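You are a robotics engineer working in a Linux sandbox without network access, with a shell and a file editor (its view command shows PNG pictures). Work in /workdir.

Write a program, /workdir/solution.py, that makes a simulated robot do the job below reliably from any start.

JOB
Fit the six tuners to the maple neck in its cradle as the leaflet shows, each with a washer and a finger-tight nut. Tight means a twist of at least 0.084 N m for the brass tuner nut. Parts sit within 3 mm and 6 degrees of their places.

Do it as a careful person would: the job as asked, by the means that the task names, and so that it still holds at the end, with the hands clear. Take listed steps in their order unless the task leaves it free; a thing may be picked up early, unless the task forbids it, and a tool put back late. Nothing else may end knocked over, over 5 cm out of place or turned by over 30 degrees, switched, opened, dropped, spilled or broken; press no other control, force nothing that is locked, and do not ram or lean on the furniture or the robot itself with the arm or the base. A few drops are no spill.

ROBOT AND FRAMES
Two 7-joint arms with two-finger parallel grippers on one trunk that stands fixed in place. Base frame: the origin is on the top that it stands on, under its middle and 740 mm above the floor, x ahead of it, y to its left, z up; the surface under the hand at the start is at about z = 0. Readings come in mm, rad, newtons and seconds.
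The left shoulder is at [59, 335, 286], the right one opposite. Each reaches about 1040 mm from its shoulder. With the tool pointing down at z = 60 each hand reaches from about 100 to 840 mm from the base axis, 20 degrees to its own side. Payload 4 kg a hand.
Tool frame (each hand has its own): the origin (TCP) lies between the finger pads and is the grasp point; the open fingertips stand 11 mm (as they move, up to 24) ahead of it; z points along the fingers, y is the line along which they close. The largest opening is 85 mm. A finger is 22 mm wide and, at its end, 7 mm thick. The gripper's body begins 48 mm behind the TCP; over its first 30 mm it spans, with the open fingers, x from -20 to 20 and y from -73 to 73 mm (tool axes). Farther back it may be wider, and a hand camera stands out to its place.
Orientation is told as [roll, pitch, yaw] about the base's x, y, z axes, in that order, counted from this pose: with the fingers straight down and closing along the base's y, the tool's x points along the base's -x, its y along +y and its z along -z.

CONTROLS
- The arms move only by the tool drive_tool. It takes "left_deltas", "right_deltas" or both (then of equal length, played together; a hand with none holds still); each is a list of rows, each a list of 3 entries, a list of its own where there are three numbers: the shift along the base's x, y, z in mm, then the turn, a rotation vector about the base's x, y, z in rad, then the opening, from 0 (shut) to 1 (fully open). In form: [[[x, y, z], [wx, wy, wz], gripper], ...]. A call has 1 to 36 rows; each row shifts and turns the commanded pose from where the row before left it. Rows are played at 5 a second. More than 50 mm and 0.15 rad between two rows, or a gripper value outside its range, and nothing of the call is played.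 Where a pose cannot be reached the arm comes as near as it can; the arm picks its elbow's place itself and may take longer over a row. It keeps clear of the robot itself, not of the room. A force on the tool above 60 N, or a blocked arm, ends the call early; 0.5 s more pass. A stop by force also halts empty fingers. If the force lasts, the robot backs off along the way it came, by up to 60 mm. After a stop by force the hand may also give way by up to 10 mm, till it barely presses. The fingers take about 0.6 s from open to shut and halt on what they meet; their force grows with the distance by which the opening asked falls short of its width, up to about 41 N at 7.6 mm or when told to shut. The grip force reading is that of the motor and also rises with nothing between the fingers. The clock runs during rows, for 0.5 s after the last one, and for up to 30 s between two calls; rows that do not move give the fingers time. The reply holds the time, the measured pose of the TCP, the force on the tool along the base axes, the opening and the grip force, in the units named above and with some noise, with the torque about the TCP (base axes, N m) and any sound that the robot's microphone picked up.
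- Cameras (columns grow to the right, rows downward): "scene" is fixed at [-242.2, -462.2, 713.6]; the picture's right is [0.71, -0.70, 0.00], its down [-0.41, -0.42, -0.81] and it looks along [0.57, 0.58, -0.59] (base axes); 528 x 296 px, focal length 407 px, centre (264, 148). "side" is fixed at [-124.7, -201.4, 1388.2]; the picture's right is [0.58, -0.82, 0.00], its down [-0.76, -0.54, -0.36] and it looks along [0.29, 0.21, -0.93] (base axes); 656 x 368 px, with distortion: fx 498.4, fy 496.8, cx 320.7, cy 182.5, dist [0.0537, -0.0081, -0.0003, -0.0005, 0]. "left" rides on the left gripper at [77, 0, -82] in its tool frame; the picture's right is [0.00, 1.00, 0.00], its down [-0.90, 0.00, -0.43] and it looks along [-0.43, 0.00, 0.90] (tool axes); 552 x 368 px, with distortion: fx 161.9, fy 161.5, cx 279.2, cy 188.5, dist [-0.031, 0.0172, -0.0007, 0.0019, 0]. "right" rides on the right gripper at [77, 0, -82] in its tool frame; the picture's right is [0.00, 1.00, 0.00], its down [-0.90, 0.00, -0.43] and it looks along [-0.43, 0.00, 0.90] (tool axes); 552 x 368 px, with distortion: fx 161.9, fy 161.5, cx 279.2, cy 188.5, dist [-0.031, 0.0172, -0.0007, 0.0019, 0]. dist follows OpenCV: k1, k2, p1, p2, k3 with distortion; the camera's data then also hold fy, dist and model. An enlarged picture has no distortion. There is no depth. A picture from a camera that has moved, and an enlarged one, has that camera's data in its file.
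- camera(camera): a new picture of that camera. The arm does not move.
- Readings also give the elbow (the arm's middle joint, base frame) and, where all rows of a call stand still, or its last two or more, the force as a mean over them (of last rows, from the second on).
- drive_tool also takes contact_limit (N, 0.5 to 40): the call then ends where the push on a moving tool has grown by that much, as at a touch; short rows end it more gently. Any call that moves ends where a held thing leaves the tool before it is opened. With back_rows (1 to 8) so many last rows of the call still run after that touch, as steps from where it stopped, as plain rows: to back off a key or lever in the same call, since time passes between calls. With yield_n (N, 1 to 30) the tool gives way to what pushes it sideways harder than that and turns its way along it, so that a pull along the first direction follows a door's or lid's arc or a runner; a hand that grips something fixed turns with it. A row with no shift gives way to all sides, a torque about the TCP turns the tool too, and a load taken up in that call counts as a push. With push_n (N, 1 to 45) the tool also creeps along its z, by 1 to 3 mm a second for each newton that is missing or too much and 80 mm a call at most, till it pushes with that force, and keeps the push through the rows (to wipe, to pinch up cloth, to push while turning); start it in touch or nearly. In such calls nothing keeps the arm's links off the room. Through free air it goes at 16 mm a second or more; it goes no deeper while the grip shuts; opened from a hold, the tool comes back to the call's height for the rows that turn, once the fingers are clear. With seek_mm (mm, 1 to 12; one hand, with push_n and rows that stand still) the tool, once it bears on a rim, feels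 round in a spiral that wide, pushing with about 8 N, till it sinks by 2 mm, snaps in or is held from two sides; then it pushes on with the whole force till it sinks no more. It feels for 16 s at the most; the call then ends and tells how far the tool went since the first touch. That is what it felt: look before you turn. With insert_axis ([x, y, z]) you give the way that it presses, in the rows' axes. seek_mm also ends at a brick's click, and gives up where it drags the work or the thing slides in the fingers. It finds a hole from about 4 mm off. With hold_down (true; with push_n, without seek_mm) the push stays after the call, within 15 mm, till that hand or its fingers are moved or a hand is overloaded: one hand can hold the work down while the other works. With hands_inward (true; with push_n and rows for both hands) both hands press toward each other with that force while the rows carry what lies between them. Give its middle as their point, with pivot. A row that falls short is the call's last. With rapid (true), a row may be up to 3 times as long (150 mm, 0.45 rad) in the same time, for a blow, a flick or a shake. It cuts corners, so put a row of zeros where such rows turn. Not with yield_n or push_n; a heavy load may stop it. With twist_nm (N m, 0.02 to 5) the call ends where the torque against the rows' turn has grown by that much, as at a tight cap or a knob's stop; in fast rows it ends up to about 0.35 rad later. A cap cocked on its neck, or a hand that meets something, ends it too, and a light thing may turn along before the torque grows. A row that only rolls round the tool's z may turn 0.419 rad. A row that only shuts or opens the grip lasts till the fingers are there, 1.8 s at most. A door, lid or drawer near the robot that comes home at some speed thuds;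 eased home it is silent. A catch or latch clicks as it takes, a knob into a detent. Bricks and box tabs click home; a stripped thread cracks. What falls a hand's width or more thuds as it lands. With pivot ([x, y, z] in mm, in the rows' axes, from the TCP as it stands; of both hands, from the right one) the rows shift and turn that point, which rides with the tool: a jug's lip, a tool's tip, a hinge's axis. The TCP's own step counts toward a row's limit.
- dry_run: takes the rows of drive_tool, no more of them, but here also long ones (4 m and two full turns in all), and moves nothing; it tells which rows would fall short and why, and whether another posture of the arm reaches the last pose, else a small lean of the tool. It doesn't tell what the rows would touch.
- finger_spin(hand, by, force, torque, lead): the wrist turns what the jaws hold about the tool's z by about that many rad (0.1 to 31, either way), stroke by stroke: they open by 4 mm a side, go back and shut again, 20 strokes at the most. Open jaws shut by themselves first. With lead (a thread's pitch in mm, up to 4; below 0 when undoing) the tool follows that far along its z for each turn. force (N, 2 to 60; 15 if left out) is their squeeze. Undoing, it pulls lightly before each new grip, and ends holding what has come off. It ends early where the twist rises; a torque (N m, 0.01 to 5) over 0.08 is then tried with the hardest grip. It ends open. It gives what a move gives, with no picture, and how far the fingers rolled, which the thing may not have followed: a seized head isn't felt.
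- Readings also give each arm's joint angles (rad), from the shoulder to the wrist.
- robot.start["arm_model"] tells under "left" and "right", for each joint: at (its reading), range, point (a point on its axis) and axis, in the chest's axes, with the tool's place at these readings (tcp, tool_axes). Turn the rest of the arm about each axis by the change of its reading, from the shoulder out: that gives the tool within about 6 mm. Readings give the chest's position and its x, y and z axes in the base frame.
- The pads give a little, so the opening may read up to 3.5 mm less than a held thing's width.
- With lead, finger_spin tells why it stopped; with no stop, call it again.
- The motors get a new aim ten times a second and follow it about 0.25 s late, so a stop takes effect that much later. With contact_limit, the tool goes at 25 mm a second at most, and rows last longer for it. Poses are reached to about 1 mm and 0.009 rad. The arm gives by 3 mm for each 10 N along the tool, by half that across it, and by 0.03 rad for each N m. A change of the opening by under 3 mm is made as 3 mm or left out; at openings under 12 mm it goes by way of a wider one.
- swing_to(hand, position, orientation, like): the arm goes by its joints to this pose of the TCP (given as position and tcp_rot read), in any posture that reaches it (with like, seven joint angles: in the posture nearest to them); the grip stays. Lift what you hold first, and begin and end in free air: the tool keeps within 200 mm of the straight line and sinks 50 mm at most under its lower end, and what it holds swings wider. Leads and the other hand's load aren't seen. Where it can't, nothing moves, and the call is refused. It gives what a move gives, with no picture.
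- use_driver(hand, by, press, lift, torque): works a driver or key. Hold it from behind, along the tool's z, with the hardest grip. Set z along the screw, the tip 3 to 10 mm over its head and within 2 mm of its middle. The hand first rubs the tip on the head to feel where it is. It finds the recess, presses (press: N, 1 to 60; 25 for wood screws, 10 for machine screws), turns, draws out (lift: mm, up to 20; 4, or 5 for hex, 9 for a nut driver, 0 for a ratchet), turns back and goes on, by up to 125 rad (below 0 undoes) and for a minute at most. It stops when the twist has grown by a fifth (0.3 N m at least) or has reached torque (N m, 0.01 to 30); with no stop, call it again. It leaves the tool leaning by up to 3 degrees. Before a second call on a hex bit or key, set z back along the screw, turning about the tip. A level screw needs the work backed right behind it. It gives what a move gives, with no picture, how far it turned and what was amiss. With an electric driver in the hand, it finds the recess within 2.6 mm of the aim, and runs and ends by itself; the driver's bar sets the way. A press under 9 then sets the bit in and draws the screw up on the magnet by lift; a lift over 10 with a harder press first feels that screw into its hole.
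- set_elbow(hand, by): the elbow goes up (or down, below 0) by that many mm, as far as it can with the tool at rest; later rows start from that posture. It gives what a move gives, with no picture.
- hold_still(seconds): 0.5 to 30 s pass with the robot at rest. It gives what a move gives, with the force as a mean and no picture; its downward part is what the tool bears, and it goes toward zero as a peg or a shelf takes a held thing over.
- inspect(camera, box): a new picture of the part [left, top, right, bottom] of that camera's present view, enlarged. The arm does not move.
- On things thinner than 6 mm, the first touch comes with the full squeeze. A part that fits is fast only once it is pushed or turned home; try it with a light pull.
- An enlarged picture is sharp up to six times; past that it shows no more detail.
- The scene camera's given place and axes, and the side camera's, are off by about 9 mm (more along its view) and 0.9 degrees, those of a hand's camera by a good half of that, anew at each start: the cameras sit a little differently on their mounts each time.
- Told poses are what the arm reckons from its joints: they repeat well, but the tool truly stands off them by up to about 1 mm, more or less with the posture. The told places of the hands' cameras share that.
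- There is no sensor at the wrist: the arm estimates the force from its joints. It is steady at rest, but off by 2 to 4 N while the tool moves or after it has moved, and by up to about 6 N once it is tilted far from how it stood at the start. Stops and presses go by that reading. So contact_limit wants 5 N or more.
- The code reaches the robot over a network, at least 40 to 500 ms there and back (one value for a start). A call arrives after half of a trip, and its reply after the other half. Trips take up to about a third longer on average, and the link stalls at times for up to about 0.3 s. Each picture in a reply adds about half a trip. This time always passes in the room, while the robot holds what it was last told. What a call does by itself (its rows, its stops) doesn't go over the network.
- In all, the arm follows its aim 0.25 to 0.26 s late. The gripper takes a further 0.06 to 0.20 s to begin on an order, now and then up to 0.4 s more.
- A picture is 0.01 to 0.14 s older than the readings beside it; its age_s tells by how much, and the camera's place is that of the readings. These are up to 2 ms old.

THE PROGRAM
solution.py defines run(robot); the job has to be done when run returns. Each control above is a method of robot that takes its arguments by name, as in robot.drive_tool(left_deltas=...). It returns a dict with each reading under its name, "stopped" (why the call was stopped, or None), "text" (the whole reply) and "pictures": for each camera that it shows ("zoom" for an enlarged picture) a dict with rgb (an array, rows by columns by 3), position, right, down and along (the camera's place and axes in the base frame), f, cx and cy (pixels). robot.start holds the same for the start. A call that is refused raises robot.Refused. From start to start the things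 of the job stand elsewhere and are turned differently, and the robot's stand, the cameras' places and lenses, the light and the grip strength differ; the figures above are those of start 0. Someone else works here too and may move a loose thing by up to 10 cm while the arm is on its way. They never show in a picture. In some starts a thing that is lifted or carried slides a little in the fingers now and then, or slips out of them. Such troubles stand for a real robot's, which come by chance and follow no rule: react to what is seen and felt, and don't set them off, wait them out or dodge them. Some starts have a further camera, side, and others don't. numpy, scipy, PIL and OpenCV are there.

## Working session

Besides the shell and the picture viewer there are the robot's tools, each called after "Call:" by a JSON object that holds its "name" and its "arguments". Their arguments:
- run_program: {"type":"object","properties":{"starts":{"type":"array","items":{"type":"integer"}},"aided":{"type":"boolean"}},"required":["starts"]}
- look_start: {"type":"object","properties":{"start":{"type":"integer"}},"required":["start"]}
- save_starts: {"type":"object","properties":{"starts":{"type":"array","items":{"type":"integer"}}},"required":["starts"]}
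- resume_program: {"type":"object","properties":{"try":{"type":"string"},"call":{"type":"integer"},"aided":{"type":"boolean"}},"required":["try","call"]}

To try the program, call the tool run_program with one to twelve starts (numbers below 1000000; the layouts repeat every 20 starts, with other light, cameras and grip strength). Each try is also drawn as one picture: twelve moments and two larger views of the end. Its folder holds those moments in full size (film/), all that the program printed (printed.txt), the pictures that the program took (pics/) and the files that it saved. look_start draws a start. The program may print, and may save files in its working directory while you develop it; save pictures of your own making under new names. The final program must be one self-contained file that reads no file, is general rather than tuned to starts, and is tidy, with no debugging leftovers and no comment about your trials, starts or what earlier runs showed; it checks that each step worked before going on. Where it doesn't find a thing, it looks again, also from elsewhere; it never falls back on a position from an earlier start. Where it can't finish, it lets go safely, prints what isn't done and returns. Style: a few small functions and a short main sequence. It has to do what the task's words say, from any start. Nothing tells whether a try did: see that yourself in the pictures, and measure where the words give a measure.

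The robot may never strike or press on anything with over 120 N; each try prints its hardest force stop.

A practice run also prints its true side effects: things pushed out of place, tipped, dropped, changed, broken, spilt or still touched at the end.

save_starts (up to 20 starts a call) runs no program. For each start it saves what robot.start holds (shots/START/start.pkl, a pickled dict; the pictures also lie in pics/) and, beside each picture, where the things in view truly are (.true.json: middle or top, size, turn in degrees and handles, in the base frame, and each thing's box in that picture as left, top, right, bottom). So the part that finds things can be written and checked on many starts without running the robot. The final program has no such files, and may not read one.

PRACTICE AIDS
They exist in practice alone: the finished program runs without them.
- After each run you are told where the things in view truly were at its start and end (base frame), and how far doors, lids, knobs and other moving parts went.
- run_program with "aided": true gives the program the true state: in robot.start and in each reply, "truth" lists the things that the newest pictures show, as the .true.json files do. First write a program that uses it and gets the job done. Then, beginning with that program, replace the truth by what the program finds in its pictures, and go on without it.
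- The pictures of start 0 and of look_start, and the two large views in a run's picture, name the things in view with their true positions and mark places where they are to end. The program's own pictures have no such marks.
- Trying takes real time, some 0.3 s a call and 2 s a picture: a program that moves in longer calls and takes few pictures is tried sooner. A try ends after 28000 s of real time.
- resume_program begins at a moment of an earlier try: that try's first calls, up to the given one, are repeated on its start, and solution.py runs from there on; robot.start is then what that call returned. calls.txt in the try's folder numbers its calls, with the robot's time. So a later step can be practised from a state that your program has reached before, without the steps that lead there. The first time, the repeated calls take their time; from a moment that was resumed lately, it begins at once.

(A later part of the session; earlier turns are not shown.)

```bash
cd /workdir; cat src/k_tighten.py src/m_main.py; cat dev/hooks.py dev/drop.py dev/e13.py dev/t24.py dev/off.py dev/build.py
```

```text
# ---------------------------------------------------------------- tightening

SIXTH = 60 * DEG
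PITCH = 1.


class Spanner:
    """A hand that works a nut. It swings clockwise about the post, from its start through its stroke."""

    def __init__(self, arm, seat, heading, tilt, stroke):
        self.arm, self.seat, self.stroke, self.angle = arm, seat, stroke, 0.
        self.start = tool((0, 0, -4.8), heading, tilt, NUTS.size)

    def at(self, angle, sink=0.):
        return self.seat @ pose(z=-sink, yaw=-angle) @ self.start

    def way(self, a, b, sink=0.):
        shares = np.linspace(0, 1, int(abs(b - a) / .4) + 2)[1:]
        return [self.at(a + share * (b - a), share * sink) for share in shares]

    def fits(self):
        way = self.way(0, self.stroke)
        return not any(map(self.arm.strain, way)) and self.arm.reaches(self.at(0), then=way)

    def rise(self):
        self.arm.opening = NUTS.size + 8
        self.arm.bench.use(self.arm).travel(self.at(self.angle, -25))

    def straddle(self, nut):
        """Goes down with the open jaws square to the nut's flats."""
        self.angle = (yaw_of(self.start) - yaw_of(nut)) % SIXTH
        self.arm.move(self.at(self.angle, -18))
        if self.arm.feel(self.at(self.angle)) > 2.5:
            raise Trouble('the jaws do not go down round a nut')

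    def turn(self, by, opening):
        """Turns the nut on, as far as the stroke allows; gives the jaws' width."""
        end = min(self.angle + by, self.stroke)
        way = self.way(self.angle, end, .3 + PITCH * (end - self.angle) / (2 * np.pi))
        self.arm.opening, self.angle = opening, end
        if self.arm.drive([self.arm.aim] + way, rapid=True, twist_nm=.9):
            raise Trouble('the hand is held up at a nut')
        print('     stroke', self.arm.width, self.arm.reading('finger_force'), self.arm.reading('torque')[2], '%.1f' % (self.arm.pose - self.at(end))[2, 3])  #D
        return self.arm.width

    def back(self):
        """Opens and swings back by whole sixths, to the next pair of flats."""
        begin = (self.angle + 1e-6) % SIXTH
        self.arm.opening = NUTS.size + 8
        self.arm.drive([self.arm.aim] + self.way(self.angle, begin), rapid=True)
        self.arm.settle(self.at(begin))
        self.angle = begin

    def run_down(self, turns):
        """Spins the nut with a light grip, by so many turns or till the jaws slip on it."""
        for _ in range(int(turns * 2 * np.pi / self.stroke) + 1):
            width = self.turn(self.stroke, NUTS.size - 3)
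            self.back()
            if abs(width - NUTS.size) > .9:
                return

    def snug(self):
        """Turns on with the full grip. The nut is tight once its corners force the jaws apart."""
        narrowest = np.inf
        for _ in range(8):
            if self.angle > self.stroke - .01:
                self.back()
                narrowest = np.inf
            if narrowest == np.inf:
                self.arm.grip(0)
                narrowest = self.arm.width
            width = self.turn(20 * DEG, 0)
            if narrowest > NUTS.size - 1.5 and width > narrowest + .9:
                return True
            narrowest = min(narrowest, width)
        return False


def spanner_for(bench, seat):
    """The most upright hand that can work a nut, with its longest stroke."""
    for tilt, sixths, arm, heading in itertools.product(TILTS, (4, 3, 2, 1), bench.arms, HEADINGS):
        spanner = Spanner(arm, seat, heading, tilt, sixths * SIXTH)
        if not arm.strain(spanner.at(0)) and spanner.fits():
            return spanner
    raise Trouble('a nut is out of reach')


def tighten(bench, hole):
    spanner = spanner_for(bench, foot_of(bench.neck, hole) @ pose(z=NUTS.seat))
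    print('  tighten', spanner.arm.side, tsix(spanner.start)[3:5], round(spanner.stroke / DEG))  #D
    tight = False
    for _ in range(8):
        spanner.rise()
        nut, gap = sight_on_post(spanner.arm, NUTS, hole)
        if tight and gap < 1.5:
            return
        spanner.seat = pose(*nut.pose[:2, 3], spanner.seat[2, 3])
        spanner.straddle(nut.pose)
        if gap > 1.2:
            spanner.run_down(gap / PITCH)
        else:
            tight = spanner.snug()
            spanner.arm.grip(NUTS.size + 8)
    raise Trouble('a nut does not get tight')


def fit_nuts(bench):
    fit_rings(bench, NUTS)


def tighten_nuts(bench):
    for hole in HOLES:
        if not any(succeeds(tighten, bench, hole) for _ in range(3)):
            raise Trouble('a nut cannot be tightened')


# ---------------------------------------------------------------- the job

def get_ready(bench):
    for arm in bench.arms[::-1]:
        for distance in (330, 400, 470):
            arm.park(distance)
            if arm.calibrate():
                break
        else:
            raise Trouble(f'the {arm.side} camera does not show the fingers')
    survey(bench)


def run(robot):
    bench = Bench(robot)
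    steps = [('finding the parts', get_ready), ('the tuners', fit_tuners), ('the neck', fit_neck),
             ('the washers', fit_washers), ('the nuts', fit_nuts), ('tightening the nuts', tighten_nuts)]
    while steps and succeeds(steps[0][1], bench):
        save(bench, steps[0][1].__name__)  #D
        steps.pop(0)
    for arm in bench.arms:
        with suppress(Trouble):
            arm.park()
    print('Not done: ' + ', '.join(name for name, _ in steps) if steps else 'All six tuners are fitted.')
# ---- dev hooks
import pickle, time
np.set_printoptions(precision=2,suppress=True,linewidth=170)
LOG=[]; T0=time.time()
def six(T):
    r,p,y=Rotation.from_matrix(T[:3,:3]).as_euler('xyz')/DEG
    return np.r_[T[:3,3],y,p,r]
def tsix(T): return six(T@FLIP)
class Spy:
    def __init__(s,robot): s.r=robot; s.start=robot.start; s.Refused=robot.Refused; s.n=0; s.calls=[]
    def __getattr__(s,name):
        def call(**kw):
            s.n+=1
            try: r=getattr(s.r,name)(**kw)
            except s.Refused as e: print(f'#{s.n} {name} REFUSED',e); raise
            s.calls.append((name,kw,r))
            extra=[l for l in r['text'].split('\n') if not l.startswith(('left_','right_','chest','t:','left joints','right joints'))]
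            if name=='dry_run':
                if 'every row' not in r['text']: print(f'#{s.n} dry',r['text'].split('(row')[-1][:60])
            elif name!='inspect' and (VERBOSE or any('changed by as much' not in e for e in extra)):
                hs=[h for h in('left','right') if h+'_deltas' in kw or kw.get('hand')==h] or ['left','right']
                print(f'#{s.n} {name}',{k:(len(v) if 'deltas' in k else v) for k,v in kw.items()},'t',r.get('t'),*[(h[0],r[h+'_position'],r[h+'_tcp_rot'],'F',r[h+'_force'],'T',r[h+'_torque'],'w',r[h+'_gripper_width'],r[h+'_finger_force']) for h in hs if h+'_position' in r],[e.replace('the force on the tool changed by as much as was asked','contact').split('; the commanded')[0] for e in extra])
            return r
        return call
VERBOSE=False
_view=Arm.view
def _v(self,point,size):
    v=_view(self,point,size); v.n=self.bench.robot.n; v.tool=self.pose; v.width=self.width; v.fits=[]; LOG.append(v); return v
Arm.view=_v
_fit=fit
def fit(view,shape,start,spread,*a,**k):
    s=_fit(view,shape,start,spread,*a,**k)
    if hasattr(view,'fits'): view.fits.append((s.score,s.pose,shape(view.eye(s.pose)),shape.__qualname__.split('.')[0],start))
    return s
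def dump(spy):
    out=[dict(n=v.n,rgb=np.round(np.exp(v.image)-20).astype('u1'),camera=v.camera,f=v.focal,cx=v.centre[0]+.5,cy=v.centre[1]+.5,free=np.packbits(v.free,1),tool=v.tool,width=v.width,fits=v.fits) for v in LOG]
    pickle.dump(out,open('views.pkl','wb'))
    pickle.dump([(n,k,{a:b for a,b in r.items() if a!='pictures'}) for n,k,r in spy.calls],open('calls.pkl','wb'))
main=run
def run(robot):
    import sys,io
    spy=Spy(robot); t=time.time(); OUT=sys.stdout; sys.stdout=BUF=io.StringIO()
    try: main(spy)
    except Exception:
        import traceback; print(' | '.join(l.strip().split(', in ')[-1] for l in traceback.format_exc().split('\n') if l.startswith('  File') or l[:1].strip()))
    dump(spy); sys.stdout=OUT; txt=BUF.getvalue(); open('log.txt','w').write(txt); print(*[l[:170] for l in txt.split('\n') if l[:2] in('Se','No','Al','Tr')][-6:],sep='\n'); print('real',round(time.time()-t),'calls',spy.n)
import base64
def save(b,name):
    b.robot.hold_still(seconds=.5)
    st=dict(call=b.robot.n+BASE,nest=b.nest,neck=b.neck,rack=b.rack,seated=b.seated,leaflet=b.leaflet,extra=getattr(b,'extra',None),
        loose=[(t.score,t.pose,1 if t.shape is TUNERS[1] else -1) for t in b.loose],
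        arms=[dict(side=a.side,model=a.model,joints=a.joints,home=a.home,shoulder=a.shoulder,mount=a.mount,aim=a.aim,opening=a.opening,outward=a.outward,lens={k:(v.shape if k=='rgb' else v) for k,v in a.lens.items()}) for a in b.arms])
    pickle.dump(st,open(f'state_{name}.pkl','wb')); print('saved',name,'call',st['call'])
BASE=0
def restore(robot):
    global BASE
    st=pickle.loads(base64.b64decode(STATE)); BASE=st['call']
    b=Bench.__new__(Bench); b.robot=robot; b.readings=robot.start
    for k in('nest','neck','rack','seated','leaflet','extra'): setattr(b,k,st[k])
    b.loose=[Sighting(s,p,TUNERS[d]) for s,p,d in st['loose']]
    arms=[]
    for d in st['arms']:
        a=Arm.__new__(Arm); a.__dict__.update(OLD[d['side']]); a.__dict__.update(d); a.bench=b; a.lens['rgb']=np.zeros(a.lens['rgb'],'u1'); arms.append(a)
    b.left,b.right=b.arms=tuple(arms); b.latest=b.left
    return b
OLD={'left': {'model': {'at': [-0.23213, 0.25918, -0.73286, 1.68704, 0.18099, 1.26519, 2.60298], 'range': [[-3.05433, 3.05433], [-2.19911, 2.19911], [-3.05433, 3.05433], [0.03491, 2.53073], [-3.05433, 3.05433], [-2.04204, 2.04204], [-3.05433, 3.05433]], 'point': [[60.0, 330.0, -128.3], [58.8, 335.2, 0.0], [109.8, 353.8, 203.4], [159.3, 360.7, 407.8], [327.0, 253.1, 346.1], [413.6, 201.1, 314.2], [413.4, 201.0, 146.8]], 'axis': [[0.0, 0.0, -1.0], [-0.23, 0.9732, 0.0], [0.2494, 0.059, 0.9666], [0.4584, 0.8721, -0.1715], [0.8184, -0.4894, -0.3013], [0.5132, 0.8582, 0.0001], [-0.0003, 0.0003, -1.0]], 'slides': [False, False, False, False, False, False, False], 'tcp': [413.4, 201.1, 4.7], 'tool_axes': [[-1.0, 0.0004, 0.0003], [0.0004, 1.0, 0.0003], [-0.0003, 0.0003, -1.0]]}, 'joints': [[60.2, 329.8, 157.5], [59.0, 335.0, 285.8], [110.0, 353.6, 489.20000000000005], [159.5, 360.5, 693.6], [327.2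, 252.9, 631.9000000000001], [413.8, 200.9, 600.0], [413.59999999999997, 200.8, 432.6]], 'home': [[-1.0, 0.0, 0.0, 413.3], [0.0, 1.0, 0.0, 201.2], [0.0, 0.0, -1.0, 290.3], [0.0, 0.0, 0.0, 1.0]]}, 'right': {'model': {'at': [0.04381, 0.39078, -0.66567, 1.47079, 0.24278, 1.3631, 2.41903], 'range': [[-3.05433, 3.05433], [-2.19911, 2.19911], [-3.05433, 3.05433], [0.03491, 2.53073], [-3.05433, 3.05433], [-2.04204, 2.04204], [-3.05433, 3.05433]], 'point': [[60.0, -330.0, -128.3], [60.2, -335.4, 0.0], [140.6, -338.2, 194.6], [216.8, -329.9, 390.6], [365.9, -190.1, 349.2], [443.5, -121.4, 327.4], [443.5, -121.2, 159.9]], 'axis': [[0.0, 0.0, 1.0], [-0.0438, 0.999, 0.0], [-0.3806, -0.0167, -0.9246], [-0.6049, 0.7607, 0.2353], [-0.734, -0.6473, 0.2058], [-0.6614, 0.75, 0.0], [-0.0002, -0.0002, 1.0]], 'slides': [False, False, False, False, False, False, False], 'tcp': [443.5, -121.2, 17.9], 'tool_axes': [[-1.0, -0.0001, -0.0002], [-0.0001, 1.0, 0.0002], [0.0002, 0.0002, -1.0]]}, 'joints': [[60.2, -330.2, 157.5], [60.400000000000006, -335.59999999999997, 285.8], [140.79999999999998, -338.4, 480.4], [217.0, -330.09999999999997, 676.4000000000001], [366.09999999999997, -190.29999999999998, 635.0], [443.7, -121.60000000000001, 613.2], [443.7, -121.4, 445.70000000000005]], 'home': [[-1.0, 0.0, 0.0, 443.6], [0.0, 1.0, 0.0, -121.1], [0.0, 0.0, -1.0, 303.6], [0.0, 0.0, 0.0, 1.0]]}}
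for _d in OLD.values(): _d['joints']=np.array(_d['joints']); _d['home']=np.array(_d['home'])
# lets some rings fall on purpose on their way to the post
DROPS={'washer':[1,1,1,1,1,1],'nut':[0]*6}; _put=put_ring; FRESH=[True]
_ready=make_ready
def make_ready(bench,kind,ring,foot):
    FRESH[0]=any(apart(ring,p)<.01 for p in pegs(bench,kind)); return _ready(bench,kind,ring,foot)
def truth(b,name): 
    return [(d['centre'],d['tilt']) for d in b.readings.get('truth',[]) if name in d['name'] and 'tuner' in d['name']]
def put_ring(arm,kind,held,goal):
    b=arm.bench
    if FRESH[0] and DROPS[kind.name] and DROPS[kind.name].pop(0):
        rng=np.random.default_rng(int(b.nest[0,3]*1000)+b.robot.n)
        path=arm.way(arm.aim,moved(goal@inv(held),UP*(POST_TOP+13+kind.seat-kind.release)))[:36]
        rows=arm.rows(path); k=rng.integers(1,len(rows)); rows=rows[:k+3]
        for r in rows[k:]: r[2]=40/85
        b.readings=b.robot.drive_tool(**{arm.side+'_deltas':rows}); arm.opening=40; arm.aim=arm.pose
        raise Trouble('dropped on purpose at %s'%place(inv(b.nest),path[k][:3,3]).round())
    _put(arm,kind,held,goal)
_stray=find_stray
def find_stray(b,kind,near,spares):
    save(b,'lost%d'%b.robot.n); r=_stray(b,kind,near,spares); print('stray',place(inv(b.nest),r[:3,3])[:2].round(),r[:3,3],[t for t in truth(b,kind.name) if norm(np.subtract(t[0],r[:3,3])[:2])<15]); return r
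def main(robot):
    b=restore(robot)
    for x in b.arms: x.aim=x.pose
    succeeds(fit_rings,b,WASHERS)
from off import *
import io,contextlib
EDGE={}
for run in RUNS:
    b,st=bench_of(f'/workdir/runs/{run}/state_dropped.pkl')
    V=[v for v in views(run) if v.n<60 and v.camera[2,3]>300]; g=pose(-111,555)
    v=min(V,key=lambda v:apart(v.camera,g)); e=find(v,long_edge_shape,turned(g,range(-6,7,2)),110,ACROSS)
    table=Top(e.pose@pose(400,(b.nest-e.pose)[1,3]-70),np.array([400,490])); out=['%s edge %.2f %d %.1f:'%(run[9:],e.score,e.pose[0,3],yaw_of(e.pose)/DEG)]
    for p,tilt in truths(run,'her'):
        if 8<tilt<172: out.append('tilted'); continue
        t=time.time(); top=top_under(b,p) or table; lev=top.pose[2,3]; s='%d'%lev
        if abs(lev+1-p[2])>3: out.append('z%d/%d'%(p[2],lev)); continue
        point=np.r_[p[:2],lev]; L=ledges_of(b,top,over_post(JUTTING,foot_of(b.neck,HOLES[len(out)%6]))); legs=''
        try:
          with contextlib.redirect_stdout(io.StringIO()):
            if not L: raise Trouble
            for k in range(16):
                route,ledge=route_to_edge(b,top,point,L)
                if len(route)<3:
                    o=-ledge[:3,0]; arm,h,_=hook_for(b,np.array([point,point+o*place(inv(ledge),point)[0]]),[h for h in HOOKS if -h[:3,2]@o>.25]); legs+='+'+arm.side[0]; break
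                arm,h,route=hook_for(b,route,HOOKS); point=route[-1]; legs+=arm.side[0]
        except Trouble: legs+=('FAIL' if L else 'NOLEDGE')+str(place(inv(b.nest),point)[:2].round())
        out.append(s+legs)
    print(*out,flush=True)
from core import *
import re
class R: start=pickle.load(open('/workdir/shots/0/start.pkl','rb')); Refused=Exception
Arm.rehearse=lambda self,ways: True
Bench.use=lambda self,arm: arm
def bench_of(f):
    st=pickle.load(open(f,'rb')); b=Bench(R); b.nest,b.neck,b.rack,b.leaflet,b.seated=st['nest'],st['neck'],st['rack'],st['leaflet'],st['seated']
    for a in b.arms: a.aim=a.unpolar(330,a.outward*65*DEG,230)
    return b,st
def truths(run,kind):
    return [(np.array(eval(re.search(r'\[.*?\]',l).group())),int(l.split(']')[1].split()[0])) for l in open(f'/workdir/runs/{run}/log.txt') if l.startswith('TRUTH '+kind)]
RUNS=[f.split('/')[3] for f in sorted(glob.glob('/workdir/runs/034_start*/state_dropped.pkl'))]
import glob,sys,base64,pickle
def text(extra=(),final=False):
    out=''.join(open(f).read() for f in sorted(glob.glob('/workdir/src/*.py')))
    keep,drop=('  #F','  #D') if final else ('  #D','  #F')
    out='\n'.join(l[:-4] if l.endswith(keep) else l for l in out.split('\n') if not l.endswith(drop))
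    for f in extra:
        if f.endswith('.pkl'):
            raw=open(f,'rb').read(); out+='\nSTATE=%r\n'%base64.b64encode(raw); print('resume at call',pickle.loads(raw)['call'])
        else: out+='\n'+open(f).read()
    return out
if __name__=='__main__':
    open('/workdir/solution.py','w').write((text(final=True) if sys.argv[1:]==['final'] else text(sys.argv[1:])).rstrip()+'\n')
```

```bash
cd /workdir; python3 dev/build.py dev/hooks.py; python3 -c "import ast;ast.parse(open('solution.py').read())"; cat dev/brief.sh dev/short.sh dev/scores.py | cut -c1-250
```

```text
grep -v '^#\|^    \[\|   neck 0\|on post 0\.[012]\|^saved\|stroke' runs/$1/log.txt | sed 's/  */ /g; s/\(\.[0-9][0-9]\)[0-9]*/\1/g; s/ 0\. 0\. 0\. \]/]/g; s/^UNWIND.*/ UNW/' | awk '/^ /{printf "%s |", $0; next} {print ""; printf "%s", $0}' | cut -c1-
grep -v '^#.*grew' runs/$1/log.txt | sed 's/  */ /g' | awk '/^ stroke/{printf "%s;", $0; next} /^ /{printf "%s |", $0; next} {print ""; printf "%s", $0}' | sed 's/ stroke//g' | cut -c1-${2:-900}
import sys,glob,re,collections,numpy as np
for f in sorted(glob.glob(f'/workdir/runs/{sys.argv[1]}*/log.txt'),key=lambda f:int(re.findall(r'start(\d+)',f)[0])):
    S=collections.defaultdict(list); ph=''
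    for l in open(f):
        m=re.match(r'(tuner|washer|nut|neck|restand) ',l)
        if m: ph=m.group(1)[:2]
        for name,v in re.findall(r'(pick|in hand|nest|set|washer on post|nut on post|neck near|neck) (0\.\d\d)',l):
            S[(ph+'.' if name in('pick','in hand','set') else '')+name.replace(' on post','P').replace('in hand','hand')].append(float(v))
    print(re.findall(r'start(\d+)',f)[0],' '.join(f'{k} {100*min(v):.0f}-{100*max(v):.0f}' for k,v in S.items()))
```

Call:
{"name": "run_program", "arguments": {"starts": [0,3,6,8,9,10,11,12,13,15,16,19], "aided": true}}

```text
start 0: the simulator could not run this start; take another

start 3: the program ran to its end; ended at 1801 s after 706 calls; force stops 0; side effects: none; picture: runs/039_start3/film.png
truly, at the start (base frame, mm): fretted maple neck middle [467.0, 45.0, 15.0], turned -88.0 degrees; bass side tuner middle [156.0, 302.0, 22.0], turned -153.0 degrees; tuner washer middle [346.0, 80.0, 21.0], turned -90.0 degrees; bass side tuner middle [260.0, 443.0, 22.0], turned 57.0 degrees; tuner washer middle [346.0, 40.0, 21.0], turned -90.0 degrees; bass side tuner middle [148.0, 583.0, 22.0], turned 91.0 degrees; tuner washer middle [346.0, 0.0, 21.0], turned -90.0 degrees; treble side tuner middle [374.0, 438.0, 22.0], turned -14.0 degrees; tuner washer middle [346.0, -40.0, 21.0], turned -90.0 degrees; treble side tuner middle [358.0, 190.0, 22.0], turned -47.0 degrees; tuner washer middle [346.0, -80.0, 21.0], turned -90.0 degrees; treble side tuner middle [300.0, 546.0, 22.0], turned 172.0 degrees; tuner washer middle [346.0, -120.0, 21.0], turned -90.0 degrees; brass tuner nut middle [388.0, 80.0, 23.0], turned -90.0 degrees; brass tuner nut middle [388.0, 40.0, 23.0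], turned -90.0 degrees; brass tuner nut middle [388.0, 0.0, 23.0], turned -90.0 degrees
truly, at the end (base frame, mm): fretted maple neck middle [257.0, 18.0, 40.0], turned -90.0 degrees; bass side tuner middle [296.0, 201.0, 36.0], turned -91.0 degrees; tuner washer middle [278.0, 289.0, 40.0], turned 44.0 degrees; bass side tuner middle [296.0, 243.0, 36.0], turned -91.0 degrees; tuner washer middle [235.0, 289.0, 40.0], turned 44.0 degrees; bass side tuner middle [296.0, 285.0, 36.0], turned -91.0 degrees; tuner washer middle [279.0, 247.0, 40.0], turned -20.0 degrees; treble side tuner middle [217.0, 244.0, 36.0], turned -92.0 degrees; tuner washer middle [235.0, 247.0, 40.0], turned 48.0 degrees; treble side tuner middle [218.0, 202.0, 36.0], turned -91.0 degrees; tuner washer middle [279.0, 205.0, 40.0], turned -62.0 degrees; treble side tuner middle [217.0, 286.0, 36.0], turned -92.0 degrees; tuner washer middle [235.0, 205.0, 40.0], turned 30.0 degrees; brass tuner nut middle [278.0, 289.0, 44.0], turned -14.0 degrees; brass tuner nut middle [235.0, 289.0, 44.0], turned 14.0 degrees; brass tuner nut middle [279.0, 247.0, 44.0], turned -119.0 degrees
All six tuners are fitted.
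real 3109 calls 706

start 6: the simulator could not run this start; take another

start 8: the program ran to its end; ended at 2361 s after 845 calls; force stops 0; side effects: none; picture: runs/039_start8/film.png
truly, at the start (base frame, mm): fretted maple neck middle [424.0, 68.0, 15.0], turned -90.0 degrees; bass side tuner middle [460.0, 490.0, 22.0], turned 12.0 degrees; tuner washer middle [305.0, 126.0, 21.0], turned -92.0 degrees; bass side tuner middle [188.0, 550.0, 22.0], turned 75.0 degrees; tuner washer middle [304.0, 86.0, 21.0], turned -92.0 degrees; bass side tuner middle [273.0, 521.0, 22.0], turned 19.0 degrees; tuner washer middle [303.0, 46.0, 21.0], turned -92.0 degrees; treble side tuner middle [326.0, 271.0, 22.0], turned -42.0 degrees; tuner washer middle [301.0, 6.0, 21.0], turned -92.0 degrees; treble side tuner middle [104.0, 197.0, 22.0], turned -146.0 degrees; tuner washer middle [300.0, -34.0, 21.0], turned -92.0 degrees; treble side tuner middle [229.0, 439.0, 22.0], turned -47.0 degrees; tuner washer middle [299.0, -74.0, 21.0], turned -92.0 degrees; brass tuner nut middle [347.0, 125.0, 23.0], turned -92.0 degrees; brass tuner nut middle [346.0, 85.0, 23.0], turned -92.0 degrees; brass tuner nut middle [345.0, 45.0, 23.0], turned -92.0 degrees
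truly, at the end (base frame, mm): fretted maple neck middle [206.0, 68.0, 40.0], turned -90.0 degrees; bass side tuner middle [246.0, 335.0, 36.0], turned -92.0 degrees; tuner washer middle [229.0, 339.0, 40.0], turned -93.0 degrees; bass side tuner middle [246.0, 293.0, 36.0], turned -90.0 degrees; tuner washer middle [186.0, 340.0, 40.0], turned -85.0 degrees; bass side tuner middle [246.0, 251.0, 36.0], turned -92.0 degrees; tuner washer middle [229.0, 297.0, 40.0], turned -92.0 degrees; treble side tuner middle [168.0, 251.0, 36.0], turned -90.0 degrees; tuner washer middle [185.0, 297.0, 40.0], turned -84.0 degrees; treble side tuner middle [168.0, 293.0, 36.0], turned -90.0 degrees; tuner washer middle [229.0, 255.0, 40.0], turned 33.0 degrees; treble side tuner middle [168.0, 336.0, 36.0], turned -90.0 degrees; tuner washer middle [186.0, 255.0, 40.0], turned -90.0 degrees; brass tuner nut middle [229.0, 339.0, 44.0], turned -124.0 degrees; brass tuner nut middle [185.0, 339.0, 44.0], turned -122.0 degrees; brass tuner nut middle [229.0, 297.0, 44.0], turned -121.0 degrees
All six tuners are fitted.
real 3374 calls 845

start 9: the simulator could not run this start; take another

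start 10: the program ran to its end; ended at 1704 s after 704 calls; force stops 0; side effects: none; picture: runs/039_start10/film.png
truly, at the start (base frame, mm): fretted maple neck middle [370.0, 343.0, 15.0], turned -88.0 degrees; bass side tuner middle [281.0, 560.0, 22.0], turned 178.0 degrees; tuner washer middle [240.0, 473.0, 21.0], turned -91.0 degrees; bass side tuner middle [53.0, 893.0, 22.0], turned -139.0 degrees; tuner washer middle [240.0, 433.0, 21.0], turned -91.0 degrees; bass side tuner middle [9.0, 503.0, 22.0], turned 147.0 degrees; tuner washer middle [239.0, 393.0, 21.0], turned -91.0 degrees; treble side tuner middle [199.0, 763.0, 22.0], turned -113.0 degrees; tuner washer middle [239.0, 353.0, 21.0], turned -91.0 degrees; treble side tuner middle [26.0, 801.0, 22.0], turned 68.0 degrees; tuner washer middle [238.0, 313.0, 21.0], turned -91.0 degrees; treble side tuner middle [282.0, 873.0, 22.0], turned 11.0 degrees; tuner washer middle [238.0, 273.0, 21.0], turned -91.0 degrees; brass tuner nut middle [282.0, 472.0, 23.0], turned -91.0 degrees; brass tuner nut middle [282.0, 432.0, 23.0], turned -91.0 degrees; brass tuner nut middle [281.0, 392.0, 23.0], turned -91.0 degrees
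truly, at the end (base frame, mm): fretted maple neck middle [158.0, 367.0, 40.0], turned -90.0 degrees; bass side tuner middle [196.0, 551.0, 36.0], turned -92.0 degrees; tuner washer middle [179.0, 639.0, 40.0], turned -87.0 degrees; bass side tuner middle [196.0, 635.0, 36.0], turned -93.0 degrees; tuner washer middle [135.0, 639.0, 40.0], turned -86.0 degrees; bass side tuner middle [196.0, 593.0, 36.0], turned -93.0 degrees; tuner washer middle [179.0, 597.0, 40.0], turned -94.0 degrees; treble side tuner middle [118.0, 593.0, 36.0], turned -90.0 degrees; tuner washer middle [135.0, 596.0, 40.0], turned -87.0 degrees; treble side tuner middle [118.0, 636.0, 36.0], turned -91.0 degrees; tuner washer middle [179.0, 555.0, 40.0], turned -92.0 degrees; treble side tuner middle [117.0, 552.0, 36.0], turned -90.0 degrees; tuner washer middle [135.0, 555.0, 40.0], turned -98.0 degrees; brass tuner nut middle [179.0, 639.0, 44.0], turned -134.0 degrees; brass tuner nut middle [135.0, 639.0, 44.0], turned -133.0 degrees; brass tuner nut middle [179.0, 597.0, 44.0], turned -134.0 degrees
Setback: a tuner is not where it was.
All six tuners are fitted.
real 3071 calls 704

start 11: the program ran to its end; ended at 1952 s after 745 calls; force stops 0; side effects: none; picture: runs/039_start11/film.png
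truly, at the start (base frame, mm): fretted maple neck middle [429.0, -26.0, 15.0], turned -90.0 degrees; bass side tuner middle [63.0, 219.0, 22.0], turned 158.0 degrees; tuner washer middle [304.0, 31.0, 21.0], turned -94.0 degrees; bass side tuner middle [316.0, 277.0, 22.0], turned -14.0 degrees; tuner washer middle [301.0, -9.0, 21.0], turned -94.0 degrees; bass side tuner middle [34.0, 444.0, 22.0], turned 173.0 degrees; tuner washer middle [298.0, -48.0, 21.0], turned -94.0 degrees; treble side tuner middle [317.0, 121.0, 22.0], turned -137.0 degrees; tuner washer middle [296.0, -88.0, 21.0], turned -94.0 degrees; treble side tuner middle [156.0, 459.0, 22.0], turned -122.0 degrees; tuner washer middle [293.0, -128.0, 21.0], turned -94.0 degrees; treble side tuner middle [296.0, 365.0, 22.0], turned 6.0 degrees; tuner washer middle [290.0, -168.0, 21.0], turned -94.0 degrees; brass tuner nut middle [346.0, 29.0, 23.0], turned -94.0 degrees; brass tuner nut middle [343.0, -11.0, 23.0], turned -94.0 degrees; brass tuner nut middle [340.0, -51.0, 23.0], turned -94.0 degrees
truly, at the end (base frame, mm): fretted maple neck middle [206.0, -32.0, 40.0], turned -90.0 degrees; bass side tuner middle [246.0, 193.0, 36.0], turned -90.0 degrees; tuner washer middle [229.0, 239.0, 40.0], turned -115.0 degrees; bass side tuner middle [246.0, 151.0, 36.0], turned -91.0 degrees; tuner washer middle [185.0, 239.0, 40.0], turned -89.0 degrees; bass side tuner middle [246.0, 235.0, 36.0], turned -91.0 degrees; tuner washer middle [229.0, 197.0, 40.0], turned 47.0 degrees; treble side tuner middle [168.0, 151.0, 36.0], turned -91.0 degrees; tuner washer middle [185.0, 197.0, 40.0], turned 7.0 degrees; treble side tuner middle [167.0, 236.0, 36.0], turned -91.0 degrees; tuner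 washer middle [229.0, 155.0, 40.0], turned -58.0 degrees; treble side tuner middle [167.0, 193.0, 36.0], turned -91.0 degrees; tuner washer middle [185.0, 155.0, 40.0], turned 32.0 degrees; brass tuner nut middle [229.0, 239.0, 44.0], turned 44.0 degrees; brass tuner nut middle [185.0, 239.0, 44.0], turned -137.0 degrees; brass tuner nut middle [228.0, 197.0, 44.0], turned -30.0 degrees
Setback: a tuner is not where it was.
All six tuners are fitted.
real 3184 calls 745

start 12: the program ran to its end; ended at 3103 s after 752 calls; force stops 0; side effects: none; picture: runs/039_start12/film.png
truly, at the start (base frame, mm): fretted maple neck middle [433.0, 85.0, 15.0], turned -90.0 degrees; bass side tuner middle [285.0, 435.0, 22.0], turned 142.0 degrees; tuner washer middle [300.0, 87.0, 21.0], turned -86.0 degrees; bass side tuner middle [112.0, 474.0, 22.0], turned 72.0 degrees; tuner washer middle [302.0, 48.0, 21.0], turned -86.0 degrees; bass side tuner middle [431.0, 450.0, 22.0], turned 119.0 degrees; tuner washer middle [305.0, 8.0, 21.0], turned -86.0 degrees; treble side tuner middle [354.0, 262.0, 22.0], turned -162.0 degrees; tuner washer middle [308.0, -32.0, 21.0], turned -86.0 degrees; treble side tuner middle [213.0, 520.0, 22.0], turned -47.0 degrees; tuner washer middle [311.0, -72.0, 21.0], turned -86.0 degrees; treble side tuner middle [121.0, 597.0, 22.0], turned -163.0 degrees; tuner washer middle [314.0, -112.0, 21.0], turned -86.0 degrees; brass tuner nut middle [341.0, 90.0, 23.0], turned -86.0 degrees; brass tuner nut middle [344.0, 51.0, 23.0], turned -86.0 degrees; brass tuner nut middle [347.0, 11.0, 23.0], turned -86.0 degrees
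truly, at the end (base frame, mm): fretted maple neck middle [434.0, 84.0, 15.0], turned -90.0 degrees; bass side tuner middle [247.0, 252.0, 36.0], turned -90.0 degrees; tuner washer middle [300.0, 87.0, 21.0], turned -86.0 degrees; bass side tuner middle [247.0, 293.0, 36.0], turned -91.0 degrees; tuner washer middle [302.0, 48.0, 21.0], turned -86.0 degrees; bass side tuner middle [242.0, 335.0, 42.0], turned -90.0 degrees; tuner washer middle [305.0, 8.0, 21.0], turned -86.0 degrees; treble side tuner middle [167.0, 252.0, 36.0], turned -90.0 degrees; tuner washer middle [308.0, -32.0, 21.0], turned -86.0 degrees; treble side tuner middle [168.0, 335.0, 36.0], turned -90.0 degrees; tuner washer middle [311.0, -72.0, 21.0], turned -86.0 degrees; treble side tuner middle [168.0, 294.0, 36.0], turned -90.0 degrees; tuner washer middle [314.0, -112.0, 21.0], turned -86.0 degrees; brass tuner nut middle [341.0, 90.0, 23.0], turned -86.0 degrees; brass tuner nut middle [344.0, 51.0, 23.0], turned -86.0 degrees; brass tuner nut middle [347.0, 11.0, 23.0], turned -86.0 degrees
Setback: the neck does not go over the posts.
Setback: a part is lost.
Not done: the neck, the washers, the nuts, tightening the nuts
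real 3405 calls 752

start 13: the simulator could not run this start; take another

start 15: the program ran to its end; ended at 2118 s after 764 calls; force stops 0; side effects: none; picture: runs/039_start15/film.png
truly, at the start (base frame, mm): fretted maple neck middle [481.0, 158.0, 15.0], turned -89.0 degrees; bass side tuner middle [370.0, 295.0, 22.0], turned 167.0 degrees; tuner washer middle [362.0, 144.0, 21.0], turned -97.0 degrees; bass side tuner middle [123.0, 143.0, 22.0], turned 152.0 degrees; tuner washer middle [357.0, 104.0, 21.0], turned -97.0 degrees; bass side tuner middle [172.0, 365.0, 22.0], turned -55.0 degrees; tuner washer middle [352.0, 64.0, 21.0], turned -97.0 degrees; treble side tuner middle [345.0, 370.0, 22.0], turned 14.0 degrees; tuner washer middle [347.0, 25.0, 21.0], turned -97.0 degrees; treble side tuner middle [270.0, 559.0, 22.0], turned 124.0 degrees; tuner washer middle [343.0, -15.0, 21.0], turned -97.0 degrees; treble side tuner middle [390.0, 666.0, 22.0], turned 87.0 degrees; tuner washer middle [338.0, -55.0, 21.0], turned -97.0 degrees; brass tuner nut middle [404.0, 139.0, 23.0], turned -97.0 degrees; brass tuner nut middle [399.0, 99.0, 23.0], turned -97.0 degrees; brass tuner nut middle [394.0, 59.0, 23.0], turned -97.0 degrees
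truly, at the end (base frame, mm): fretted maple neck middle [257.0, 118.0, 40.0], turned -90.0 degrees; bass side tuner middle [296.0, 343.0, 36.0], turned -92.0 degrees; tuner washer middle [279.0, 389.0, 40.0], turned 50.0 degrees; bass side tuner middle [296.0, 386.0, 36.0], turned -90.0 degrees; tuner washer middle [235.0, 389.0, 40.0], turned 42.0 degrees; bass side tuner middle [296.0, 301.0, 36.0], turned -91.0 degrees; tuner washer middle [279.0, 347.0, 40.0], turned 59.0 degrees; treble side tuner middle [217.0, 385.0, 36.0], turned -91.0 degrees; tuner washer middle [235.0, 347.0, 40.0], turned 76.0 degrees; treble side tuner middle [218.0, 301.0, 36.0], turned -91.0 degrees; tuner washer middle [279.0, 305.0, 40.0], turned 26.0 degrees; treble side tuner middle [218.0, 344.0, 36.0], turned -90.0 degrees; tuner washer middle [236.0, 305.0, 40.0], turned 69.0 degrees; brass tuner nut middle [279.0, 389.0, 44.0], turned 1.0 degrees; brass tuner nut middle [235.0, 389.0, 44.0], turned 46.0 degrees; brass tuner nut middle [279.0, 347.0, 44.0], turned 31.0 degrees
All six tuners are fitted.
real 3440 calls 764

start 16: the program did not end by itself; ended at 617 s after 391 calls; force stops 0; side effects: none; picture: runs/039_start16/film.png
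truly, at the start (base frame, mm): fretted maple neck middle [369.0, 312.0, 15.0], turned -90.0 degrees; bass side tuner middle [-19.0, 678.0, 22.0], turned 162.0 degrees; tuner washer middle [252.0, 460.0, 21.0], turned -92.0 degrees; bass side tuner middle [8.0, 598.0, 22.0], turned 57.0 degrees; tuner washer middle [250.0, 420.0, 21.0], turned -92.0 degrees; bass side tuner middle [207.0, 819.0, 22.0], turned -26.0 degrees; tuner washer middle [248.0, 380.0, 21.0], turned -92.0 degrees; treble side tuner middle [272.0, 555.0, 22.0], turned -42.0 degrees; tuner washer middle [247.0, 340.0, 21.0], turned -92.0 degrees; treble side tuner middle [131.0, 773.0, 22.0], turned 60.0 degrees; tuner washer middle [245.0, 300.0, 21.0], turned -92.0 degrees; treble side tuner middle [129.0, 917.0, 22.0], turned 148.0 degrees; tuner washer middle [243.0, 260.0, 21.0], turned -92.0 degrees; brass tuner nut middle [294.0, 458.0, 23.0], turned -92.0 degrees; brass tuner nut middle [292.0, 418.0, 23.0], turned -92.0 degrees; brass tuner nut middle [290.0, 378.0, 23.0], turned -92.0 degrees
truly, at the end (base frame, mm): fretted maple neck middle [157.0, 368.0, 40.0], turned -90.0 degrees; bass side tuner middle [197.0, 594.0, 36.0], turned -90.0 degrees; tuner washer middle [252.0, 460.0, 21.0], turned -92.0 degrees; bass side tuner middle [197.0, 552.0, 36.0], turned -90.0 degrees; tuner washer middle [250.0, 420.0, 21.0], turned -92.0 degrees; bass side tuner middle [197.0, 636.0, 36.0], turned -90.0 degrees; tuner washer middle [248.0, 380.0, 21.0], turned -92.0 degrees; treble side tuner middle [118.0, 594.0, 36.0], turned -89.0 degrees; tuner washer middle [247.0, 340.0, 21.0], turned -92.0 degrees; treble side tuner middle [118.0, 636.0, 36.0], turned -90.0 degrees; tuner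 washer middle [245.0, 300.0, 21.0], turned -92.0 degrees; treble side tuner middle [118.0, 551.0, 36.0], turned -89.0 degrees; tuner washer middle [-164.0, 571.0, 1.0], turned -134.0 degrees; brass tuner nut middle [294.0, 458.0, 23.0], turned -92.0 degrees; brass tuner nut middle [292.0, 418.0, 23.0], turned -92.0 degrees; brass tuner nut middle [290.0, 378.0, 23.0], turned -92.0 degrees

start 19: the program ran to its end; ended at 1985 s after 695 calls; force stops 0; side effects: none; picture: runs/039_start19/film.png
truly, at the start (base frame, mm): fretted maple neck middle [433.0, -19.0, 15.0], turned -90.0 degrees; bass side tuner middle [211.0, 480.0, 22.0], turned 125.0 degrees; tuner washer middle [312.0, 132.0, 21.0], turned -94.0 degrees; bass side tuner middle [314.0, 529.0, 22.0], turned -14.0 degrees; tuner washer middle [310.0, 92.0, 21.0], turned -94.0 degrees; bass side tuner middle [491.0, 489.0, 22.0], turned -117.0 degrees; tuner washer middle [307.0, 52.0, 21.0], turned -94.0 degrees; treble side tuner middle [351.0, 309.0, 22.0], turned 10.0 degrees; tuner washer middle [305.0, 12.0, 21.0], turned -94.0 degrees; treble side tuner middle [205.0, 588.0, 22.0], turned 123.0 degrees; tuner washer middle [302.0, -28.0, 21.0], turned -94.0 degrees; treble side tuner middle [280.0, 393.0, 22.0], turned 19.0 degrees; tuner washer middle [300.0, -68.0, 21.0], turned -94.0 degrees; brass tuner nut middle [354.0, 129.0, 23.0], turned -94.0 degrees; brass tuner nut middle [352.0, 89.0, 23.0], turned -94.0 degrees; brass tuner nut middle [349.0, 49.0, 23.0], turned -94.0 degrees
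truly, at the end (base frame, mm): fretted maple neck middle [207.0, 68.0, 40.0], turned -90.0 degrees; bass side tuner middle [246.0, 251.0, 36.0], turned -92.0 degrees; tuner washer middle [229.0, 340.0, 40.0], turned -89.0 degrees; bass side tuner middle [246.0, 293.0, 36.0], turned -92.0 degrees; tuner washer middle [185.0, 340.0, 40.0], turned -91.0 degrees; bass side tuner middle [246.0, 336.0, 36.0], turned -90.0 degrees; tuner washer middle [229.0, 298.0, 40.0], turned -96.0 degrees; treble side tuner middle [167.0, 336.0, 36.0], turned -90.0 degrees; tuner washer middle [185.0, 297.0, 40.0], turned -114.0 degrees; treble side tuner middle [168.0, 294.0, 36.0], turned -91.0 degrees; tuner washer middle [229.0, 255.0, 40.0], turned 32.0 degrees; treble side tuner middle [168.0, 252.0, 36.0], turned -92.0 degrees; tuner washer middle [185.0, 255.0, 40.0], turned -82.0 degrees; brass tuner nut middle [229.0, 339.0, 44.0], turned -114.0 degrees; brass tuner nut middle [185.0, 339.0, 44.0], turned -114.0 degrees; brass tuner nut middle [229.0, 297.0, 44.0], turned -131.0 degrees
All six tuners are fitted.
real 3406 calls 695
```

```bash
cd /workdir; ls runs | grep 039; ls runs/039_start16 runs/039_start16/pics | head -20; tail -5 runs/039_start16/calls.txt | cut -c1-200; cat runs/039_start16/printed.txt | cut -c1-300 | tail; sh dev/brief.sh 039_start12 600 | cut -c1-600 | head -40
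```

```text
039_start0
039_start10
039_start11
039_start12
039_start13
039_start15
039_start16
039_start19
039_start3
039_start6
039_start8
039_start9
runs/039_start16:
calls.txt
film
film.png
pics
printed.txt
solution.py
state_fit_neck.pkl
state_fit_tuners.pkl
state_get_ready.pkl

runs/039_start16/pics:
000_left.json
000_left.png
000_right.json
000_right.png
000_scene.json
000_scene.png
000_side.json
000_side.png
387 613.6 s drive_tool
388 614.4 s drive_tool
389 614.4 s inspect
390 616.8 s drive_tool
391 616.8 s inspect
 UNW | UNW |
count: nest 0.79 [] 6
tuner [363.41 245.59 0. 107.79] right [-165. 0.] [ 184.59 254.25 14. -179.85] pick 0.61 [ 1.23 0.3 0. -0.3 0. 0. ] | width 8.8 | in hand 0.70 [-0.07 -0.03 0.32 0.67 -0.16 -0.01] nest 0.62 [-0.2 1.27 0.3 ] | short 7.4 | in hand 0.66 [ 0.15 0.15 0.34 -0.14 -0.17 0.07] nest 0.62 [0.13 1.03 0.48] | short 2.0 | set 0.66 [ 0.7 -0.15 1.16 -0.6 0.34 0.22] |
tuner [ 298.46 445.72 0. -128.65] left [-135. -21.] [228.59 254.36 14. 0.15] pick 0.52 [-0.06 -0.72 0. 0.96 0. 0. ] | width 8.8 | in hand 0.52 [-0.41 0.06 0.16 -0.2 -0.06 -0.04] nest 0.72 [ 0.66 1.51 -0.02] | short 2.1 | set 0.54 [ 0.19 0.72 0.22 -1.57 -0.2 0.85] |
tuner [127.49 466.19 0. 161.39] left [120. -21.] [228.48 296.36 14. 0.15] pick 0.55 [0.42 1.1 0. 0.66 0. 0. ] | width 9.2 | in hand 0.52 [-0.57 -0.71 0.2 1.13 -0.07 0.02] nest 0.65 [0.83 0.53 0.04] | short 7.6 | in hand 0.59 [ 0.33 1.03 0.45 0.27 -0.58 6.8 ] nest 0.66 [0.9 0.55 0.23] | short 3.6 | set 0.54 [ 0.36 0.11 0.3 -0.26 -0.24 -0.49] |
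tuner [ 223.53 535.54 0. -136.38] left [150. 27.] [ 184.37 338.25 14. -179.85] pick 0.66 [ 1.01 -0. 0. 0.09 0. 0. ] | width 8.0 | in hand 0.63 [ 0.53 -0.21 -0.01 -0.57 0.04 -0.1 ] nest 0.43 [0.17 0.76 0.07] | short 3.2 | set 0.67 [-0.21 -0.26 0.54 0.42 -0.01 -0.24] |
tuner [ 447.92 455.91 -0. -151.93] left [-165. -15.] [228.37 338.36 14. 0.15] pick 0.59 [0.52 0.67 0. 0.52 0. 0. ] | width 8.8 | in hand 0.60 [-0.03 0.37 0.07 -0.74 -0.04 -0.06] nest 0.55 [0.65 0.93 0.41] | short 2.1 | set 0.67 [ 0.42 0.06 0.29 0.03 -0.09 0.24] |
tuner [129.99 581.63 0. 107.15] left [-135. 33.] [ 184.48 296.25 14. -179.85] pick 0.63 [-0.34 0.46 0. -0.39 0. 0. ] | width 8.5 | in hand 0.63 [ 1.54 0.08 -1.28 0.97 -2.36 1.13] nest 0.71 [0.2 0.91 0.11] | short 1.0 | set 0.68 [-0.48 -0.38 0.15 -0.25 -0.23 0.18] |
count: nest 0.74 [(1, -1), (1, 0), (1, 1), (-1, -1), (-1, 0), (-1, 1)] 0 again 0.80 0.87 [-1.27 -0.02 0. 0.11 0. 0. ] |
neck 0.85 [431.82 314.59 15.61 0.08 0. 0. ] [-1.84 0.7 1.11 -0.08 0. 0. ] grips [ 0. -117.14 17.39 -90. 20. 0. ] [ -0. -400. 14.89 90. -0. 0. ] | nest 0.73 [0.8 0.1 0.85 0.04 0. 0. ] | neck near 0.88 [ 0.65 -0.13 -0.14 0.07 0. 0. ] | widths 43.5 52.0 | in hand 0.81 [-0.99 -1.17 -5.91 0.16 -0.19 -0.27] | down [-1.05 -0.1 33.66 0.24 0.24 -0.1 ] | in hand 0.84 [-1.32 -1.11 -4.26 0.34 -0.16 0.42] | down [ 0.78 -0.25 34.43 -0.18 -0.11 0.31] | in hand 0.84 [-1.31 -1.03 -3.79 0.27 0. 0.77] | down [-0.59 0.11 32.06 0.02 0.16 -0.2 ] | in hand 0.80 [-1.5 -0.99 -1.63 0.28 0.02 1.88] | down [ 0.45 -0.02 3
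Setback: the neck does not go over the posts.
count: nest 0.70 [(1, -1), (1, 0), (1, 1), (-1, 0)] 0 hunt 0.64 [228.48 257.74 16.73 -0.91 0.27 0.24] 0.67 [228.51 255.89 16.11 0.25 0.6 0.12] | UNW | hunt 0.48 [415.02 233.75 8.22 -3.19 -82.49 89.8 ] | hunt 0.50 [ 466.03 221.83 22.71 177.95 -87.86 -178.44] | hunt 0.48 [464.21 227.33 8.81 -91.14 -1.53 89.33] | UNW | UNW | hunt 0.49 [ -8.32 729.64 9.8 -2.58 4.38 -82.1 ] | UNW | hunt 0.46 [513.11 70.7 22.56 -91.09 2.86 -90.79] | hunt 0.49 [ 400.65 -223.57 25.1 91.36 3.73 78.7 ] | UNW | UNW | UNW | UNW | UNW | hunt 0.50 [ 465.93 216.72 6.75 -155.89 -87.61 155.36] | UNW | hunt 0.46 [421.72 -23.48 
Setback: a part is lost. UNW |
Not done: the neck, the washers, the nuts, tightening the nuts
```

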